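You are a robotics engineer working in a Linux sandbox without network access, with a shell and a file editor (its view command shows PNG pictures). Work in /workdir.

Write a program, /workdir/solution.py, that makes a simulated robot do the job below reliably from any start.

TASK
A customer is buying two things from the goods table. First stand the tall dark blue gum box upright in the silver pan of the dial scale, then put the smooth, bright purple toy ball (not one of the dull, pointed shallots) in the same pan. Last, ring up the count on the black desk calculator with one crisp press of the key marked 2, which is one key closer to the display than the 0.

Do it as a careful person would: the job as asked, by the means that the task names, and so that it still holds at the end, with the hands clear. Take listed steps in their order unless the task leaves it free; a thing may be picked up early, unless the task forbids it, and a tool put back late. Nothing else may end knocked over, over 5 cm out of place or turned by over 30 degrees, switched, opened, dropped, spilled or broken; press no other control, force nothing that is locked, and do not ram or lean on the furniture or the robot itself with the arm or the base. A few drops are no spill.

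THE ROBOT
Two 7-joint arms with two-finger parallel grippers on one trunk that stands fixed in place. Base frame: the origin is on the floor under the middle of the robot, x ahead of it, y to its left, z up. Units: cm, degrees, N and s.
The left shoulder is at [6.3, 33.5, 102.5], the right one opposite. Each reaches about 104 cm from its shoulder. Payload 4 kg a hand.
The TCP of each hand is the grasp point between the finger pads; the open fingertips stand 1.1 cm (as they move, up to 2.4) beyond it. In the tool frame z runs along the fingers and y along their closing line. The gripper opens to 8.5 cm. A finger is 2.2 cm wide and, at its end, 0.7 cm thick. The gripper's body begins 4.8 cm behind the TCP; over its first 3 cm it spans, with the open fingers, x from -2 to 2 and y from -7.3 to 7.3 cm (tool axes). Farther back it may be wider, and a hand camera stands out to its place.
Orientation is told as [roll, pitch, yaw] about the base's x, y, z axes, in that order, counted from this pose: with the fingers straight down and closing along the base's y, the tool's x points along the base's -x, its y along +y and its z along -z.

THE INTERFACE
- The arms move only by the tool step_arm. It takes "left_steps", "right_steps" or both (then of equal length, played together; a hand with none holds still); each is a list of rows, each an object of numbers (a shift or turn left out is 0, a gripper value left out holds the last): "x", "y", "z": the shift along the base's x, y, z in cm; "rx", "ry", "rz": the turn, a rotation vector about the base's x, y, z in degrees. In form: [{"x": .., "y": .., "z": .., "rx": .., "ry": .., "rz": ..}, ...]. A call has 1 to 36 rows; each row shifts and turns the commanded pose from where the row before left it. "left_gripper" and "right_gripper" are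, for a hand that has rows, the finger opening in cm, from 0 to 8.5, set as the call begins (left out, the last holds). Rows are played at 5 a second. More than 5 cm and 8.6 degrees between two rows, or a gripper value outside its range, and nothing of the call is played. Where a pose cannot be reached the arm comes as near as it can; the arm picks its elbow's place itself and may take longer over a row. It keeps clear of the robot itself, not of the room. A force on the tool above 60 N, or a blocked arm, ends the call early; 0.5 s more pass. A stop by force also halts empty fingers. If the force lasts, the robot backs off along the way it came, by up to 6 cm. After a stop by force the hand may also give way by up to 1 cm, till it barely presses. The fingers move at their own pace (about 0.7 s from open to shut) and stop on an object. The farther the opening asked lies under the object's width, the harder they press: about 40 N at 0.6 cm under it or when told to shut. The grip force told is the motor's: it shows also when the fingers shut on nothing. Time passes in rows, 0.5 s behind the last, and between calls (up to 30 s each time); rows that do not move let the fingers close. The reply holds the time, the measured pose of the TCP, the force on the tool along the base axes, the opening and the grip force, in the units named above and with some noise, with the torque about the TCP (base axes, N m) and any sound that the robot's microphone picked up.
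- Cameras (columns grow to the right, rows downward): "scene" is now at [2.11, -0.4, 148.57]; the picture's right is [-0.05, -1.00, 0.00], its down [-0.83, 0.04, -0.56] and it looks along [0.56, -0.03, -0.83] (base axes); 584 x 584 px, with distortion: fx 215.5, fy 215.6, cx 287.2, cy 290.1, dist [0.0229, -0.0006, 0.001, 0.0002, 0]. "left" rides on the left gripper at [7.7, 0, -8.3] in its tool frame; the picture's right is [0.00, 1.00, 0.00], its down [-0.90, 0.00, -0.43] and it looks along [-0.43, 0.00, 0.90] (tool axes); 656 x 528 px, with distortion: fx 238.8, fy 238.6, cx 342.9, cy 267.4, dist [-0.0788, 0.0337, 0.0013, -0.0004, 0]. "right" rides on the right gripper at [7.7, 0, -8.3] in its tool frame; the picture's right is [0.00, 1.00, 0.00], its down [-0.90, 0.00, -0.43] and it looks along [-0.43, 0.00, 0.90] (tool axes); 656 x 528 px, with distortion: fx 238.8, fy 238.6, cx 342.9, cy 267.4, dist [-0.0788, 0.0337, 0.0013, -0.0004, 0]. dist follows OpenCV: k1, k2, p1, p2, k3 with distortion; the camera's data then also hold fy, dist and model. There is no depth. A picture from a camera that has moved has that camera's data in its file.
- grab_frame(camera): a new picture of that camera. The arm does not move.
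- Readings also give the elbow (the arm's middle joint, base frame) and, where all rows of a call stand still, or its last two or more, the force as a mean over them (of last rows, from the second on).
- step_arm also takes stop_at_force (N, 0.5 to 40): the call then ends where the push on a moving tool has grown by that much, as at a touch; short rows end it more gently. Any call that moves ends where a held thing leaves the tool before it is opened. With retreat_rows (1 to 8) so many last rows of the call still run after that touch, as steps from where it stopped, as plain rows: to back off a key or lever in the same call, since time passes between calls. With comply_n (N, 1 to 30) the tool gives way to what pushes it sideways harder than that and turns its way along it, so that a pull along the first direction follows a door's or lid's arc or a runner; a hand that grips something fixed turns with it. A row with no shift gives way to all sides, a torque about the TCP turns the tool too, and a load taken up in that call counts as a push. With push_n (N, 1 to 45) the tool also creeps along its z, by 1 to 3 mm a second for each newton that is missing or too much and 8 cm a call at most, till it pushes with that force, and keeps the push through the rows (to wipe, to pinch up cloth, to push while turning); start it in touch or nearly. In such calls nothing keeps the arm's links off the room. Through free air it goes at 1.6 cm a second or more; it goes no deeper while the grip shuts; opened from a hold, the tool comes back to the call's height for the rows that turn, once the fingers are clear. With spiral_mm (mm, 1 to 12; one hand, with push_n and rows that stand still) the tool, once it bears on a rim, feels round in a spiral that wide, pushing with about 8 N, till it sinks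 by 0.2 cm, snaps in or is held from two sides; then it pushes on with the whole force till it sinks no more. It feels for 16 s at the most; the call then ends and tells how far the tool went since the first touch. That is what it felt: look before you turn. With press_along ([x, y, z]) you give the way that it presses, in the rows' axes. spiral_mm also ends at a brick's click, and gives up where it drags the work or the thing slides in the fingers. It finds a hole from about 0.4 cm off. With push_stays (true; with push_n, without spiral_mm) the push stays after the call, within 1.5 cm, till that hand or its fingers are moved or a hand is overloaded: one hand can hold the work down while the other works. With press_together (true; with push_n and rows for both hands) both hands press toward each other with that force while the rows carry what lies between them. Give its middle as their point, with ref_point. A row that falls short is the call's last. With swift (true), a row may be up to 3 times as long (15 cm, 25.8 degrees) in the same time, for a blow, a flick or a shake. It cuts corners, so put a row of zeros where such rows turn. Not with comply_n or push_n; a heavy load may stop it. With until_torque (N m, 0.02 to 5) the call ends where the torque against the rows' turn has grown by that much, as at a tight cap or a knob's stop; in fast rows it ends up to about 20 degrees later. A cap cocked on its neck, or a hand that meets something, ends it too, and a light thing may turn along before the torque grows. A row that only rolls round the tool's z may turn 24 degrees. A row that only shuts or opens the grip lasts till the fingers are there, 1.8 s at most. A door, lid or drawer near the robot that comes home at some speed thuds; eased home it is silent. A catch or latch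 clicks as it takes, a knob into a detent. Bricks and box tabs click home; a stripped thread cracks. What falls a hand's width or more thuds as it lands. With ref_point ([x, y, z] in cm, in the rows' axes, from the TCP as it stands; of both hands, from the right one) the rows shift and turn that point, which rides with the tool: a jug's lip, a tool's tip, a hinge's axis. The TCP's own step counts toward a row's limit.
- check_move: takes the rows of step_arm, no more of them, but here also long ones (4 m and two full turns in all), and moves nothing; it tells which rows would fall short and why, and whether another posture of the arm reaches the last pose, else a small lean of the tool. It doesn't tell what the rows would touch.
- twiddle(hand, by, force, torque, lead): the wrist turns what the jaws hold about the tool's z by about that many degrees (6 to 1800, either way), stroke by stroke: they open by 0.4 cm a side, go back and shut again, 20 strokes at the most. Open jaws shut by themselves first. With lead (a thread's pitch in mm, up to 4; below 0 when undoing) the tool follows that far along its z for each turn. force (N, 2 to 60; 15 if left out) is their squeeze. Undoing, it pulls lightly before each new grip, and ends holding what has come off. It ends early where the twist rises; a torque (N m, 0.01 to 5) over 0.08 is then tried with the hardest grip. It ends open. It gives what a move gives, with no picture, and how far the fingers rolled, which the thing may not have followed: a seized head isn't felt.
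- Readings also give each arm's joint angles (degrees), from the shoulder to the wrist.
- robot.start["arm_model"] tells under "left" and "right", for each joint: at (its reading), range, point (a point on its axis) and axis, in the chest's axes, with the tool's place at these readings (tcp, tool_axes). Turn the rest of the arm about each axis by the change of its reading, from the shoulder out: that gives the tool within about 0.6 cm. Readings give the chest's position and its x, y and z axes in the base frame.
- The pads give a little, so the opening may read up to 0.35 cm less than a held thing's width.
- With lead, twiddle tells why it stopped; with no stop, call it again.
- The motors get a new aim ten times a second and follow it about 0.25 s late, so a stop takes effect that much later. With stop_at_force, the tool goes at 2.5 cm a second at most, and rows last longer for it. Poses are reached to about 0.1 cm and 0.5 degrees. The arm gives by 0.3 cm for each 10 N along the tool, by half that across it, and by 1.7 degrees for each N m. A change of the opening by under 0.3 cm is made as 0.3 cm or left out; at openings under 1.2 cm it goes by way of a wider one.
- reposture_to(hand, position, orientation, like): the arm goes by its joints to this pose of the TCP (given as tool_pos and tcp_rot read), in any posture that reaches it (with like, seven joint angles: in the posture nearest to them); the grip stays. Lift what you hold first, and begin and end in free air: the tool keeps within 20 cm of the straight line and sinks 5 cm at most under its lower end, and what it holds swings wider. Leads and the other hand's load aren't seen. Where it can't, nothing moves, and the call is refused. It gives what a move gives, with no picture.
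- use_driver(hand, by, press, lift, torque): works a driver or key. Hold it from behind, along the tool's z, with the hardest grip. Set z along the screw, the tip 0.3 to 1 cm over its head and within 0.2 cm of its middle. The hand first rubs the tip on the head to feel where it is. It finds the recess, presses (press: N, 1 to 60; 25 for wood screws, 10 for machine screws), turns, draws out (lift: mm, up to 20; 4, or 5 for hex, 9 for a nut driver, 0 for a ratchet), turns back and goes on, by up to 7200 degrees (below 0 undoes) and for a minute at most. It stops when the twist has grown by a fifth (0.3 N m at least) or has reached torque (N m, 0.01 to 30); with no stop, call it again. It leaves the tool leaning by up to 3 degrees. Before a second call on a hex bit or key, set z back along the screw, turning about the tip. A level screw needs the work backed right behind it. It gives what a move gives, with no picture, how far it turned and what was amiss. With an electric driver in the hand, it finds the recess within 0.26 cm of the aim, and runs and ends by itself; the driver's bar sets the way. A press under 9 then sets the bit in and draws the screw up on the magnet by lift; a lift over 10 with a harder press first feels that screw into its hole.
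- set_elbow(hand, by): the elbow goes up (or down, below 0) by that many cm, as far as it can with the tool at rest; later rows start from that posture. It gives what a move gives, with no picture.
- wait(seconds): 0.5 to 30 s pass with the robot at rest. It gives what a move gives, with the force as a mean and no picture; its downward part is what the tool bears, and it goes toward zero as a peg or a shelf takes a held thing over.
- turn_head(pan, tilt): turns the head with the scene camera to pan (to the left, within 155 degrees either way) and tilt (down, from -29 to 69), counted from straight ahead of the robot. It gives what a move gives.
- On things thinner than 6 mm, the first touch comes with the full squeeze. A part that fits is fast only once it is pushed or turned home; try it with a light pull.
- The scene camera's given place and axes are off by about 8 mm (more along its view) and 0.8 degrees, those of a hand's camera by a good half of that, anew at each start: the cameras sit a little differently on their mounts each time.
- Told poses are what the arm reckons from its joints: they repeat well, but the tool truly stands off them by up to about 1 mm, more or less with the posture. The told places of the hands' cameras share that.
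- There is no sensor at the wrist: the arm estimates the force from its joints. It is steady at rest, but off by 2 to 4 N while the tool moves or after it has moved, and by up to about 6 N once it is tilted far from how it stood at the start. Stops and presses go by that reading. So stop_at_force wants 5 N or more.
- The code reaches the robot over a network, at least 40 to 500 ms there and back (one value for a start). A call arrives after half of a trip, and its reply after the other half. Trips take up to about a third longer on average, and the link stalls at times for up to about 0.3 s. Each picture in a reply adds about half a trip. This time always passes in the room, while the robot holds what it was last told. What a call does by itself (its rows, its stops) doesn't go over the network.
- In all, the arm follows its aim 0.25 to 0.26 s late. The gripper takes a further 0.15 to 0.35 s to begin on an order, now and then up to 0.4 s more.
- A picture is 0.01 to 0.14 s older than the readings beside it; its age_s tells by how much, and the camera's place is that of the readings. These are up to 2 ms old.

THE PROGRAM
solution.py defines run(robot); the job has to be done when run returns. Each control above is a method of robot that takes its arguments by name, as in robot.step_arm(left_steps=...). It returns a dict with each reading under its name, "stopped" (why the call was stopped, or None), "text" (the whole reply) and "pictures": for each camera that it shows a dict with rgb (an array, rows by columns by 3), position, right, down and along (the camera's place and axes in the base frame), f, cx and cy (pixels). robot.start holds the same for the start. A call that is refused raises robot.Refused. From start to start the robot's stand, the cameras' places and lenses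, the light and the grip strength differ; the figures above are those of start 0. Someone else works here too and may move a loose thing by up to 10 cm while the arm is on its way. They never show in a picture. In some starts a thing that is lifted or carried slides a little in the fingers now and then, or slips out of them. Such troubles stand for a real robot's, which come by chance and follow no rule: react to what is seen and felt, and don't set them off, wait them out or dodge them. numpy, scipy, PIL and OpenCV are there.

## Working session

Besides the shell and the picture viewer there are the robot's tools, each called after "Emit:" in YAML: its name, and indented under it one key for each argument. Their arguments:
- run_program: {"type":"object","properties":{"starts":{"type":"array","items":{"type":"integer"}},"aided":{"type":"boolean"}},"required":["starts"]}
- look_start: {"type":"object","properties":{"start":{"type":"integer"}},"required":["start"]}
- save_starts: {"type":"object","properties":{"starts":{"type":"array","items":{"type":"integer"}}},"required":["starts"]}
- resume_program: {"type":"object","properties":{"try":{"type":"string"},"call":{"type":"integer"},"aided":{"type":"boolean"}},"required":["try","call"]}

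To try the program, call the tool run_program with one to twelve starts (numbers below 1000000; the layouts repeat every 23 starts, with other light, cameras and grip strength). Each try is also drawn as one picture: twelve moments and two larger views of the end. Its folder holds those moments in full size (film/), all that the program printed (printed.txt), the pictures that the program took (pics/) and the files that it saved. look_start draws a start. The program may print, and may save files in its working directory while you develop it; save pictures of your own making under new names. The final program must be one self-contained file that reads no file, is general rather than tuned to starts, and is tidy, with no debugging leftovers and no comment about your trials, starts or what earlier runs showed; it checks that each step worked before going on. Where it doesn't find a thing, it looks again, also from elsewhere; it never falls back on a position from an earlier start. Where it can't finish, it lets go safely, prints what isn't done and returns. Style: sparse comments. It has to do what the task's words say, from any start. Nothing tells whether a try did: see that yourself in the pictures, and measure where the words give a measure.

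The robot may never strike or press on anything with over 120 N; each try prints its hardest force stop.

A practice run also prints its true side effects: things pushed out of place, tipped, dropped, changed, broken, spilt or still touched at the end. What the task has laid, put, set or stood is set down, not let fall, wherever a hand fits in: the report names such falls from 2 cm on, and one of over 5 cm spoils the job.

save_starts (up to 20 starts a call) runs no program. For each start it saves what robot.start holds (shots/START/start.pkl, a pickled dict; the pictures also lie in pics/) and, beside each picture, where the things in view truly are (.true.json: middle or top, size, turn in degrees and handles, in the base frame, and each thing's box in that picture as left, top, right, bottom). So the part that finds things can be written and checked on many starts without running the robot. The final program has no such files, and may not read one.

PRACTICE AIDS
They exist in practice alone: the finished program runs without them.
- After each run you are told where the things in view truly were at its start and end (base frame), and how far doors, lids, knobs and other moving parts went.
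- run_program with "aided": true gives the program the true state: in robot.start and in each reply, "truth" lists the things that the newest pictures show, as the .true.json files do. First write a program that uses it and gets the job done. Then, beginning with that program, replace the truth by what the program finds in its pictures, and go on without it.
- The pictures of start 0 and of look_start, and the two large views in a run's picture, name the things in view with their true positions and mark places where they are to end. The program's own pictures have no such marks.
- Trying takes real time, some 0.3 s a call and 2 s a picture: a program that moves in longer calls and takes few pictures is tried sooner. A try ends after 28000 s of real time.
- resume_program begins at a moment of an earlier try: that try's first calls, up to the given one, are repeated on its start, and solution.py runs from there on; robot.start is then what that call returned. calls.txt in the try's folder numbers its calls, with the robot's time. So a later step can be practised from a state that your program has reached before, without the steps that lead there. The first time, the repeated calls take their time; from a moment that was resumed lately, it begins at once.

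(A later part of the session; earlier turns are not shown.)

Emit:
run_program:
  starts: [400,401,402,403,404,405,406,407,408,409,410,411]

```text
start 400: the program ran to its end; ended at 211 s after 123 calls; force stops 0; side effects: none; picture: runs/039_start400/film.png
truly, at the start (base frame, cm): mint gum box middle [84.8, -8.8, 69.7], turned -135.0 degrees; scale pan middle [74.6, -26.1, 89.7], turned -137.0 degrees; toy ball middle [59.3, -20.9, 63.2], turned -139.0 degrees; calculator two key middle [88.9, 11.7, 63.4], slid to -0.0 (shut 0.0, open 0.2)
truly, at the end (base frame, cm): mint gum box middle [75.2, -25.8, 95.6], turned -134.0 degrees; scale pan middle [74.7, -26.1, 89.6], turned -137.0 degrees; toy ball middle [70.4, -30.3, 89.0], turned -139.0 degrees; calculator two key middle [88.9, 11.7, 63.4], slid to -0.0 (shut 0.0, open 0.2); price card middle [74.6, -26.2, 87.3], its own corners [[74.8, -20.9, 87.3], [69.8, -28.4, 87.3], [74.4, -31.5, 87.3], [79.5, -24.0, 87.3]], 100% lying open
truly, parts that move: calculator two key slides from 0 (shut) to 2 (open) mm: -0 at the start, -0 to -0 on the way, -0 at the end; scale needle turns from -60 (shut) to 420 (open) degrees: -0.1 at the start, -0.1 to 16.2 on the way, 11 at the end; calculator clear key slides from 0 (shut) to 2 (open) mm: -0 at the start, -0 to -0 on the way, -0 at the end; calculator plus key slides from 0 (shut) to 2 (open) mm: -0 at the start, -0 to -0 on the way, -0 at the end; calculator equals key slides from 0 (shut) to 2 (open) mm: -0 at the start, -0 to -0 on the way, -0 at the end; scale platform slides from -2 (shut) to 16 (open) mm: -0 at the start, -0 to -0 on the way, -0 at the end; calculator zero key slides from 0 (shut) to 2 (open) mm: -0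 at the start, -0 to -0 on the way, -0 at the end; calculator minus key slides from 0 (shut) to 2 (open) mm: -0 at the start, -0 to -0 on the way, -0 at the end

start 401: the program ran to its end; ended at 230 s after 125 calls; force stops 0; side effects: none; picture: runs/039_start401/film.png
truly, at the start (base frame, cm): mint gum box middle [77.2, -8.9, 69.7], turned -136.0 degrees; scale pan middle [66.9, -26.1, 89.7], turned -138.0 degrees; toy ball middle [51.6, -20.7, 63.2], turned -140.0 degrees; calculator two key middle [81.5, 11.6, 63.4], slid to -0.0 (shut 0.0, open 0.2); price card middle [66.9, -26.1, 87.4], its own corners [[67.1, -20.8, 87.3], [62.1, -28.3, 87.3], [66.7, -31.4, 87.3], [71.7, -23.9, 87.3]], 100% lying open
truly, at the end (base frame, cm): mint gum box middle [67.3, -25.6, 95.6], turned -137.0 degrees; scale pan middle [66.9, -26.1, 89.6], turned -138.0 degrees; toy ball middle [62.4, -29.9, 89.0], turned -156.0 degrees; calculator two key middle [81.5, 11.6, 63.4], slid to -0.0 (shut 0.0, open 0.2); price card middle [66.9, -26.1, 87.3], its own corners [[67.1, -20.8, 87.3], [62.1, -28.3, 87.3], [66.8, -31.4, 87.3], [71.8, -23.9, 87.3]], 100% lying open; zero screw middle [73.1, -32.9, 78.4], turned to -0.0 degrees (shut -90.0, open 90.0)
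truly, parts that move: calculator two key slides from 0 (shut) to 2 (open) mm: -0 at the start, -0 to -0 on the way, -0 at the end; scale needle turns from -60 (shut) to 420 (open) degrees: -0.1 at the start, -0.1 to 17.3 on the way, 11 at the end; calculator clear key slides from 0 (shut) to 2 (open) mm: -0 at the start, -0 to -0 on the way, -0 at the end; calculator one key slides from 0 (shut) to 2 (open) mm: -0 at the start, -0 to -0 on the way, -0 at the end; calculator zero key slides from 0 (shut) to 2 (open) mm: -0 at the start, -0 to -0 on the way, -0 at the end; calculator four key slides from 0 (shut) to 2 (open) mm: -0 at the start, -0 to -0 on the way, -0 at the end; calculator equals key slides from 0 (shut) to 2 (open) mm: -0 at the start, -0 to -0 on the way, -0 at the end; calculator plus key slides from 0 (shut) to 2 (open) mm: -0 at the start, -0 to -0 on the way, -0 at the end

start 402: the program ran to its end; ended at 240 s after 123 calls; force stops 0; side effects: none; picture: runs/039_start402/film.png
truly, at the start (base frame, cm): mint gum box middle [82.5, -6.8, 69.7], turned -136.0 degrees; scale pan middle [72.1, -24.0, 89.7], turned -138.0 degrees; toy ball middle [56.8, -18.5, 63.2], turned -140.0 degrees; calculator two key middle [86.9, 13.6, 63.4], slid to -0.0 (shut 0.0, open 0.2); price card middle [72.1, -24.0, 87.4], its own corners [[72.3, -18.7, 87.3], [67.3, -26.2, 87.3], [71.9, -29.3, 87.3], [76.9, -21.9, 87.3]], 100% lying open
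truly, at the end (base frame, cm): mint gum box middle [72.7, -23.4, 95.6], turned -135.0 degrees; scale pan middle [72.1, -24.0, 89.6], turned -138.0 degrees; toy ball middle [67.8, -28.1, 89.0], turned -155.0 degrees; calculator two key middle [86.9, 13.6, 63.4], slid to -0.0 (shut 0.0, open 0.2); price card middle [72.0, -23.9, 87.3], its own corners [[72.2, -18.6, 87.3], [67.2, -26.1, 87.3], [71.8, -29.2, 87.3], [76.9, -21.8, 87.3]], 100% lying open
truly, parts that move: calculator two key slides from 0 (shut) to 2 (open) mm: -0 at the start, -0 to -0 on the way, -0 at the end; scale needle turns from -60 (shut) to 420 (open) degrees: -0.1 at the start, -0.1 to 16.7 on the way, 11 at the end; calculator clear key slides from 0 (shut) to 2 (open) mm: -0 at the start, -0 to -0 on the way, -0 at the end; calculator zero key slides from 0 (shut) to 2 (open) mm: -0 at the start, -0 to -0 on the way, -0 at the end; calculator plus key slides from 0 (shut) to 2 (open) mm: -0 at the start, -0 to -0 on the way, -0 at the end; calculator equals key slides from 0 (shut) to 2 (open) mm: -0 at the start, -0 to -0 on the way, -0 at the end; scale platform slides from -2 (shut) to 16 (open) mm: -0 at the start, -0 to -0 on the way, -0 at the end; zero screw turns from -90 (shut) to 90 (open) degrees: -0 at the start, -0 to -0 on the way, -0 at the end

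start 403: the program ran to its end; ended at 216 s after 123 calls; force stops 0; side effects: none; picture: runs/039_start403/film.png
truly, at the start (base frame, cm): mint gum box middle [84.5, 0.4, 69.7], turned -128.0 degrees; scale pan middle [76.5, -18.0, 89.7], turned -130.0 degrees; toy ball middle [60.6, -14.6, 63.2], turned -132.0 degrees; calculator two key middle [86.1, 21.3, 63.4], slid to -0.0 (shut 0.0, open 0.2)
truly, at the end (base frame, cm): mint gum box middle [77.0, -17.6, 95.6], turned -127.0 degrees; scale pan middle [76.5, -18.0, 89.6], turned -130.0 degrees; toy ball middle [73.0, -23.1, 89.0], turned -135.0 degrees; calculator two key middle [86.1, 21.3, 63.4], slid to -0.0 (shut 0.0, open 0.2)
truly, parts that move: calculator two key slides from 0 (shut) to 2 (open) mm: -0 at the start, -0 to -0 on the way, -0 at the end; scale needle turns from -60 (shut) to 420 (open) degrees: -0.1 at the start, -0.1 to 15.7 on the way, 11 at the end; calculator clear key slides from 0 (shut) to 2 (open) mm: -0 at the start, -0 to -0 on the way, -0 at the end; calculator zero key slides from 0 (shut) to 2 (open) mm: -0 at the start, -0 to -0 on the way, -0 at the end; calculator plus key slides from 0 (shut) to 2 (open) mm: -0 at the start, -0 to -0 on the way, -0 at the end; calculator equals key slides from 0 (shut) to 2 (open) mm: -0 at the start, -0 to -0 on the way, -0 at the end; scale platform slides from -2 (shut) to 16 (open) mm: -0 at the start, -0 to -0 on the way, -0 at the end; zero screw turns from -90 (shut) to 90 (open) degrees: -0 at the start, -0 to -0 on the way, -0 at the end

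start 404: the program ran to its end; ended at 225 s after 123 calls; force stops 0; side effects: none; picture: runs/039_start404/film.png
truly, at the start (base frame, cm): mint gum box middle [80.0, 4.5, 69.7], turned -125.0 degrees; scale pan middle [73.0, -14.3, 89.7], turned -127.0 degrees; toy ball middle [56.9, -11.8, 63.2], turned -129.0 degrees; calculator two key middle [80.5, 25.4, 63.4], slid to -0.0 (shut 0.0, open 0.2)
truly, at the end (base frame, cm): mint gum box middle [73.4, -13.9, 95.6], turned -123.0 degrees; scale pan middle [73.0, -14.3, 89.6], turned -127.0 degrees; toy ball middle [70.8, -17.7, 89.0], turned -125.0 degrees; calculator two key middle [80.5, 25.4, 63.4], slid to -0.0 (shut 0.0, open 0.2)
truly, parts that move: calculator two key slides from 0 (shut) to 2 (open) mm: -0 at the start, -0 to -0 on the way, -0 at the end; scale needle turns from -60 (shut) to 420 (open) degrees: -0.1 at the start, -0.1 to 16.8 on the way, 11 at the end; calculator zero key slides from 0 (shut) to 2 (open) mm: -0 at the start, -0 to -0 on the way, -0 at the end; calculator plus key slides from 0 (shut) to 2 (open) mm: -0 at the start, -0 to -0 on the way, -0 at the end; calculator equals key slides from 0 (shut) to 2 (open) mm: -0 at the start, -0 to -0 on the way, -0 at the end; scale platform slides from -2 (shut) to 16 (open) mm: -0 at the start, -0 to -0 on the way, -0 at the end; zero screw turns from -90 (shut) to 90 (open) degrees: -0 at the start, -0 to -0 on the way, -0 at the end; salt heap slides from -77 (shut) to 6 (open) mm: -0.1 at the start, -0.1 to -0.1 on the way, -0.1 at the end

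start 405: the program ran to its end; ended at 215 s after 124 calls; force stops 0; side effects: none; picture: runs/039_start405/film.png
truly, at the start (base frame, cm): mint gum box middle [79.2, 0.3, 69.7], turned -131.0 degrees; scale pan middle [70.4, -17.7, 89.7], turned -133.0 degrees; toy ball middle [54.7, -13.7, 63.2], turned -135.0 degrees; calculator two key middle [81.6, 21.1, 63.4], slid to -0.0 (shut 0.0, open 0.2)
truly, at the end (base frame, cm): mint gum box middle [70.8, -17.3, 95.6], turned -130.0 degrees; scale pan middle [70.4, -17.7, 89.6], turned -133.0 degrees; toy ball middle [67.2, -21.0, 89.0], turned -143.0 degrees; calculator two key middle [81.7, 21.1, 63.4], slid to -0.0 (shut 0.0, open 0.2); price card middle [70.4, -17.8, 87.3], its own corners [[70.2, -12.5, 87.3], [65.8, -20.3, 87.3], [70.7, -23.1, 87.3], [75.1, -15.2, 87.3]], 100% lying open
truly, parts that move: calculator two key slides from 0 (shut) to 2 (open) mm: -0 at the start, -0 to -0 on the way, -0 at the end; scale needle turns from -60 (shut) to 420 (open) degrees: -0.1 at the start, -0.1 to 17.6 on the way, 11 at the end; calculator clear key slides from 0 (shut) to 2 (open) mm: -0 at the start, -0 to -0 on the way, -0 at the end; calculator zero key slides from 0 (shut) to 2 (open) mm: -0 at the start, -0 to -0 on the way, -0 at the end; calculator equals key slides from 0 (shut) to 2 (open) mm: -0 at the start, -0 to -0 on the way, -0 at the end; calculator plus key slides from 0 (shut) to 2 (open) mm: -0 at the start, -0 to -0 on the way, -0 at the end; scale platform slides from -2 (shut) to 16 (open) mm: -0 at the start, -0 to -0 on the way, -0 at the end; zero screw turns from -90 (shut) to 90 (open) degrees: -0 at the start, -0 to -0 on the way, -0 at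 the end

start 406: the program ran to its end; ended at 232 s after 122 calls; force stops 0; side effects: none; picture: runs/039_start406/film.png
truly, at the start (base frame, cm): mint gum box middle [76.5, 6.5, 69.7], turned -124.0 degrees; scale pan middle [69.9, -12.4, 89.7], turned -126.0 degrees; toy ball middle [53.8, -10.3, 63.2], turned -128.0 degrees; calculator two key middle [76.6, 27.5, 63.4], slid to -0.0 (shut 0.0, open 0.2); price card middle [69.9, -12.4, 87.4], its own corners [[69.0, -7.2, 87.3], [65.6, -15.6, 87.3], [70.8, -17.7, 87.3], [74.2, -9.3, 87.3]], 100% lying open
truly, at the end (base frame, cm): mint gum box middle [70.3, -11.9, 95.6], turned -122.0 degrees; scale pan middle [69.9, -12.4, 89.6], turned -126.0 degrees; toy ball middle [66.9, -16.0, 89.0], turned -135.0 degrees; calculator two key middle [76.6, 27.5, 63.4], slid to -0.0 (shut 0.0, open 0.2)
truly, parts that move: calculator two key slides from 0 (shut) to 2 (open) mm: -0 at the start, -0 to -0 on the way, -0 at the end; scale needle turns from -60 (shut) to 420 (open) degrees: -0.1 at the start, -0.1 to 16.9 on the way, 11 at the end; ribbed bucket handle turns from 0 (shut) to 120 (open) degrees: -0 at the start, -0 to -0 on the way, -0 at the end; calculator plus key slides from 0 (shut) to 2 (open) mm: -0 at the start, -0 to -0 on the way, -0 at the end; calculator equals key slides from 0 (shut) to 2 (open) mm: -0 at the start, -0 to -0 on the way, -0 at the end; scale platform slides from -2 (shut) to 16 (open) mm: -0 at the start, -0 to -0 on the way, -0 at the end; zero screw turns from -90 (shut) to 90 (open) degrees: -0 at the start, -0 to -0 on the way, -0 at the end; salt heap slides from -77 (shut) to 6 (open) mm: -0.1 at the start, -0.1 to -0.1 on the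 way, -0.1 at the end

start 407: the program ran to its end; ended at 235 s after 125 calls; force stops 0; side effects: none; picture: runs/039_start407/film.png
truly, at the start (base frame, cm): mint gum box middle [80.5, -7.0, 69.7], turned -134.0 degrees; scale pan middle [70.6, -24.5, 89.7], turned -136.0 degrees; toy ball middle [55.2, -19.4, 63.2], turned -138.0 degrees; calculator two key middle [84.3, 13.6, 63.4], slid to -0.0 (shut 0.0, open 0.2); price card middle [70.6, -24.5, 87.4], its own corners [[70.7, -19.2, 87.3], [65.8, -26.8, 87.3], [70.6, -29.8, 87.3], [75.4, -22.2, 87.3]], 100% lying open
truly, at the end (base frame, cm): mint gum box middle [71.3, -23.9, 95.6], turned -133.0 degrees; scale pan middle [70.6, -24.5, 89.6], turned -136.0 degrees; toy ball middle [66.8, -27.4, 89.0], turned -154.0 degrees; calculator two key middle [84.3, 13.6, 63.4], slid to -0.0 (shut 0.0, open 0.2); price card middle [70.6, -24.5, 87.3], its own corners [[70.6, -19.2, 87.3], [65.8, -26.8, 87.3], [70.6, -29.8, 87.3], [75.3, -22.1, 87.3]], 100% lying open
truly, parts that move: calculator two key slides from 0 (shut) to 2 (open) mm: -0 at the start, -0 to -0 on the way, -0 at the end; scale needle turns from -60 (shut) to 420 (open) degrees: -0.1 at the start, -0.1 to 18.1 on the way, 11 at the end; calculator clear key slides from 0 (shut) to 2 (open) mm: -0 at the start, -0 to -0 on the way, -0 at the end; calculator zero key slides from 0 (shut) to 2 (open) mm: -0 at the start, -0 to -0 on the way, -0 at the end; calculator one key slides from 0 (shut) to 2 (open) mm: -0 at the start, -0 to -0 on the way, -0 at the end; calculator plus key slides from 0 (shut) to 2 (open) mm: -0 at the start, -0 to -0 on the way, -0 at the end; calculator equals key slides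 from 0 (shut) to 2 (open) mm: -0 at the start, -0 to -0 on the way, -0 at the end; scale platform slides from -2 (shut) to 16 (open) mm: -0 at the start, -0 to -0 on the way, -0 at the end

start 408: the program ran to its end; ended at 248 s after 122 calls; force stops 0; side effects: none; picture: runs/039_start408/film.png
truly, at the start (base frame, cm): mint gum box middle [80.4, 1.7, 69.7], turned -126.0 degrees; scale pan middle [73.0, -17.0, 89.7], turned -128.0 degrees; toy ball middle [57.1, -14.2, 63.2], turned -130.0 degrees; calculator two key middle [81.2, 22.6, 63.4], slid to -0.0 (shut 0.0, open 0.2)
truly, at the end (base frame, cm): mint gum box middle [73.6, -16.7, 95.6], turned -126.0 degrees; scale pan middle [73.0, -17.0, 89.6], turned -128.0 degrees; toy ball middle [69.6, -20.3, 89.0], turned -137.0 degrees; calculator two key middle [81.3, 22.6, 63.4], slid to -0.0 (shut 0.0, open 0.2)
truly, parts that move: calculator two key slides from 0 (shut) to 2 (open) mm: -0 at the start, -0 to -0 on the way, -0 at the end; scale needle turns from -60 (shut) to 420 (open) degrees: -0.1 at the start, -0.1 to 15.7 on the way, 11 at the end; calculator clear key slides from 0 (shut) to 2 (open) mm: -0 at the start, -0 to -0 on the way, -0 at the end; calculator zero key slides from 0 (shut) to 2 (open) mm: -0 at the start, -0 to -0 on the way, -0 at the end; calculator plus key slides from 0 (shut) to 2 (open) mm: -0 at the start, -0 to -0 on the way, -0 at the end; calculator equals key slides from 0 (shut) to 2 (open) mm: -0 at the start, -0 to -0 on the way, -0 at the end; scale platform slides from -2 (shut) to 16 (open) mm: -0 at the start, -0 to -0 on the way, -0 at the end; zero screw turns from -90 (shut) to 90 (open) degrees: -0 at the start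, -0 to -0 on the way, -0 at the end

start 409: the program ran to its end; ended at 214 s after 122 calls; force stops 0; side effects: none; picture: runs/039_start409/film.png
truly, at the start (base frame, cm): mint gum box middle [82.1, -4.1, 69.7], turned -135.0 degrees; scale pan middle [72.1, -21.5, 89.7], turned -137.0 degrees; toy ball middle [56.7, -16.4, 63.2], turned -139.0 degrees; calculator two key middle [86.1, 16.4, 63.4], slid to -0.0 (shut 0.0, open 0.2)
truly, at the end (base frame, cm): mint gum box middle [72.7, -21.1, 95.6], turned -134.0 degrees; scale pan middle [72.1, -21.5, 89.6], turned -137.0 degrees; toy ball middle [67.9, -25.9, 89.0], turned -154.0 degrees; calculator two key middle [86.1, 16.4, 63.4], slid to -0.0 (shut 0.0, open 0.2); price card middle [72.1, -21.5, 87.3], its own corners [[72.2, -16.2, 87.3], [67.3, -23.8, 87.3], [72.0, -26.8, 87.3], [76.9, -19.2, 87.3]], 100% lying open
truly, parts that move: calculator two key slides from 0 (shut) to 2 (open) mm: -0 at the start, -0 to -0 on the way, -0 at the end; scale needle turns from -60 (shut) to 420 (open) degrees: -0.1 at the start, -0.1 to 15.3 on the way, 11 at the end; calculator clear key slides from 0 (shut) to 2 (open) mm: -0 at the start, -0 to -0 on the way, -0 at the end; calculator zero key slides from 0 (shut) to 2 (open) mm: -0 at the start, -0 to -0 on the way, -0 at the end; calculator one key slides from 0 (shut) to 2 (open) mm: -0 at the start, -0 to -0 on the way, -0 at the end; calculator plus key slides from 0 (shut) to 2 (open) mm: -0 at the start, -0 to -0 on the way, -0 at the end; calculator equals key slides from 0 (shut) to 2 (open) mm: -0 at the start, -0 to -0 on the way, -0 at the end; scale platform slides from -2 (shut) to 16 (open) mm: -0 at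 the start, -0 to -0 on the way, -0 at the end

start 410: the program ran to its end; ended at 203 s after 124 calls; force stops 0; side effects: none; picture: runs/039_start410/film.png
truly, at the start (base frame, cm): mint gum box middle [79.0, -9.3, 69.7], turned -135.0 degrees; scale pan middle [69.1, -26.7, 89.7], turned -137.0 degrees; toy ball middle [53.7, -21.6, 63.2], turned -139.0 degrees; calculator two key middle [82.9, 11.3, 63.4], slid to -0.0 (shut 0.0, open 0.2); price card middle [69.1, -26.7, 87.4], its own corners [[69.1, -21.4, 87.3], [64.3, -29.0, 87.3], [69.0, -32.0, 87.3], [73.9, -24.4, 87.3]], 100% lying open
truly, at the end (base frame, cm): mint gum box middle [69.6, -26.3, 95.6], turned -135.0 degrees; scale pan middle [69.1, -26.7, 89.6], turned -137.0 degrees; toy ball middle [65.6, -29.1, 89.0], turned -150.0 degrees; calculator two key middle [82.9, 11.3, 63.4], slid to -0.0 (shut 0.0, open 0.2); price card middle [69.0, -26.6, 87.3], its own corners [[69.1, -21.3, 87.3], [64.3, -28.9, 87.3], [69.0, -31.9, 87.3], [73.8, -24.4, 87.3]], 100% lying open; zero screw middle [75.4, -33.4, 78.4], turned to -0.0 degrees (shut -90.0, open 90.0)
truly, parts that move: calculator two key slides from 0 (shut) to 2 (open) mm: -0 at the start, -0 to -0 on the way, -0 at the end; scale needle turns from -60 (shut) to 420 (open) degrees: -0.1 at the start, -0.1 to 18.6 on the way, 11.1 at the end; calculator clear key slides from 0 (shut) to 2 (open) mm: -0 at the start, -0 to -0 on the way, -0 at the end; calculator one key slides from 0 (shut) to 2 (open) mm: -0 at the start, -0 to -0 on the way, -0 at the end; calculator zero key slides from 0 (shut) to 2 (open) mm: -0 at the start, -0 to -0 on the way, -0 at the end; calculator four key slides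 from 0 (shut) to 2 (open) mm: -0 at the start, -0 to -0 on the way, -0 at the end; calculator equals key slides from 0 (shut) to 2 (open) mm: -0 at the start, -0 to -0 on the way, -0 at the end; calculator plus key slides from 0 (shut) to 2 (open) mm: -0 at the start, -0 to -0 on the way, -0 at the end

start 411: the program ran to its end; ended at 224 s after 125 calls; force stops 0; side effects: none; picture: runs/039_start411/film.png
truly, at the start (base frame, cm): mint gum box middle [83.0, -7.9, 69.7], turned -136.0 degrees; scale pan middle [72.6, -25.2, 89.7], turned -138.0 degrees; toy ball middle [57.3, -19.8, 63.2], turned -140.0 degrees; calculator two key middle [87.2, 12.6, 63.4], slid to -0.0 (shut 0.0, open 0.2)
truly, at the end (base frame, cm): mint gum box middle [73.0, -24.8, 95.6], turned -135.0 degrees; scale pan middle [72.6, -25.2, 89.6], turned -138.0 degrees; toy ball middle [69.3, -28.1, 89.0], turned -148.0 degrees; calculator two key middle [87.2, 12.6, 63.4], slid to -0.0 (shut 0.0, open 0.2); price card middle [72.7, -25.2, 87.3], its own corners [[72.9, -19.9, 87.3], [67.9, -27.4, 87.3], [72.6, -30.5, 87.3], [77.5, -23.0, 87.3]], 100% lying open
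truly, parts that move: calculator two key slides from 0 (shut) to 2 (open) mm: -0 at the start, -0 to -0 on the way, -0 at the end; scale needle turns from -60 (shut) to 420 (open) degrees: -0.1 at the start, -0.1 to 17.6 on the way, 11 at the end; calculator clear key slides from 0 (shut) to 2 (open) mm: -0 at the start, -0 to -0 on the way, -0 at the end; calculator zero key slides from 0 (shut) to 2 (open) mm: -0 at the start, -0 to -0 on the way, -0 at the end; calculator one key slides from 0 (shut) to 2 (open) mm: -0 at the start, -0 to -0 on the way, -0 at the end; calculator plus key slides from 0 (shut) to 2 (open) mm: -0 at the start, -0 to -0 on the way, -0 at the end; calculator equals key slides from 0 (shut) to 2 (open) mm: -0 at the start, -0 to -0 on the way, -0 at the end; scale platform slides from -2 (shut) to 16 (open) mm: -0 at the start, -0 to -0 on the way, -0 at the end
```

```bash
cd /workdir && ls runs/039_start400 runs/039_start400/film | head -40; ls runs/039_start400/pics | tail -12; tail -22 runs/039_start400/calls.txt | cut -c1-200; wc -c runs/039_start*/printed.txt
```

```text
runs/039_start400:
calls.txt
film
film.png
pics
printed.txt
solution.py

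runs/039_start400/film:
00_0s.png
01_14s.png
02_26s.png
03_75s.png
04_85s.png
05_101s.png
06_114s.png
07_127s.png
08_144s.png
09_176s.png
10_201s.png
11_211s.png
130_right.json
130_right.png
133_left.json
133_left.png
134_right.json
134_right.png
139_left.json
139_left.png
140_left.json
140_left.png
144_left.json
144_left.png
102 176.6 s grab_frame
103 179.8 s step_arm
104 181.0 s step_arm
105 184.0 s step_arm
106 185.6 s step_arm
107 187.1 s step_arm
108 187.2 s grab_frame
109 187.3 s grab_frame
110 190.5 s step_arm
111 193.5 s reposture_to
112 193.6 s grab_frame
113 193.7 s grab_frame
114 194.4 s check_move
115 196.5 s step_arm
116 200.6 s step_arm
117 200.7 s grab_frame
118 200.9 s grab_frame
119 202.5 s step_arm
120 205.4 s step_arm
121 207.7 s step_arm
122 207.8 s grab_frame
123 211.2 s step_arm
0 runs/039_start400/printed.txt
0 runs/039_start401/printed.txt
0 runs/039_start402/printed.txt
0 runs/039_start403/printed.txt
0 runs/039_start404/printed.txt
0 runs/039_start405/printed.txt
0 runs/039_start406/printed.txt
0 runs/039_start407/printed.txt
0 runs/039_start408/printed.txt
0 runs/039_start409/printed.txt
0 runs/039_start410/printed.txt
0 runs/039_start411/printed.txt
0 total
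```

View /workdir/runs/039_start404/film.png

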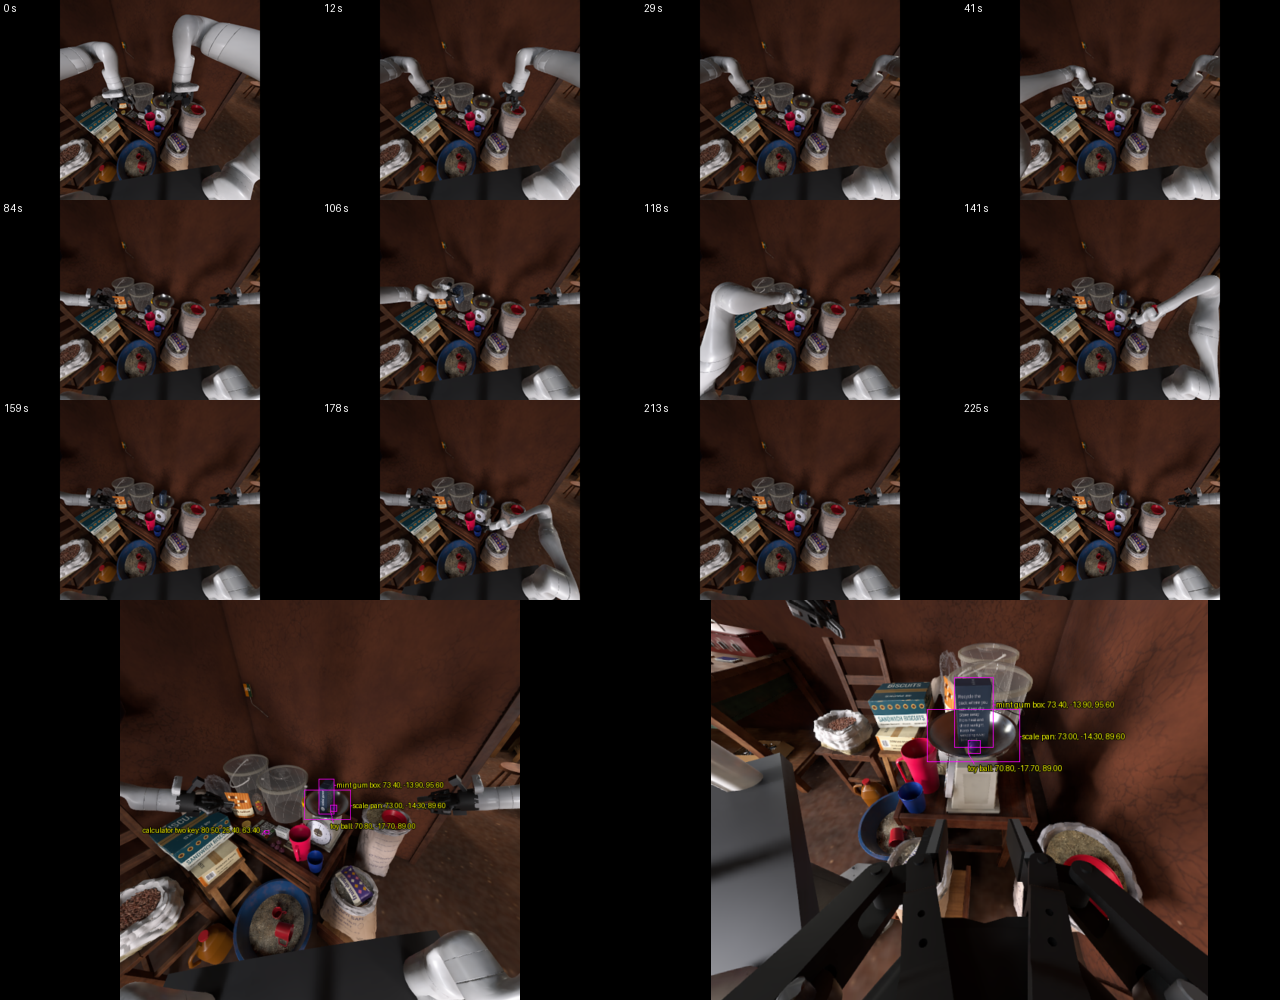

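```bash
cd /workdir && cat > dsp.py <<'E'
import sys,glob,cv2,numpy as np
tiles=[]
for d in sorted(glob.glob(f'runs/{sys.argv[1]}_start*')):
    f=sorted(glob.glob(d+'/pics/*.png'))[-1]
    im=cv2.imread(f)[110:330,200:440]
    im=cv2.resize(im,None,fx=1.3,fy=1.3,interpolation=cv2.INTER_CUBIC)
    cv2.putText(im,d[-3:]+' '+f.split('_')[-1][:-4],(4,18),0,0.6,(0,255,255),2)
    tiles.append(im)
while len(tiles)%4: tiles.append(tiles[0]*0)
cv2.imwrite('v/d.png',np.vstack([np.hstack(tiles[i:i+4]) for i in range(0,len(tiles),4)]))
E
python dsp.py 039
```

```text
(no output)
```

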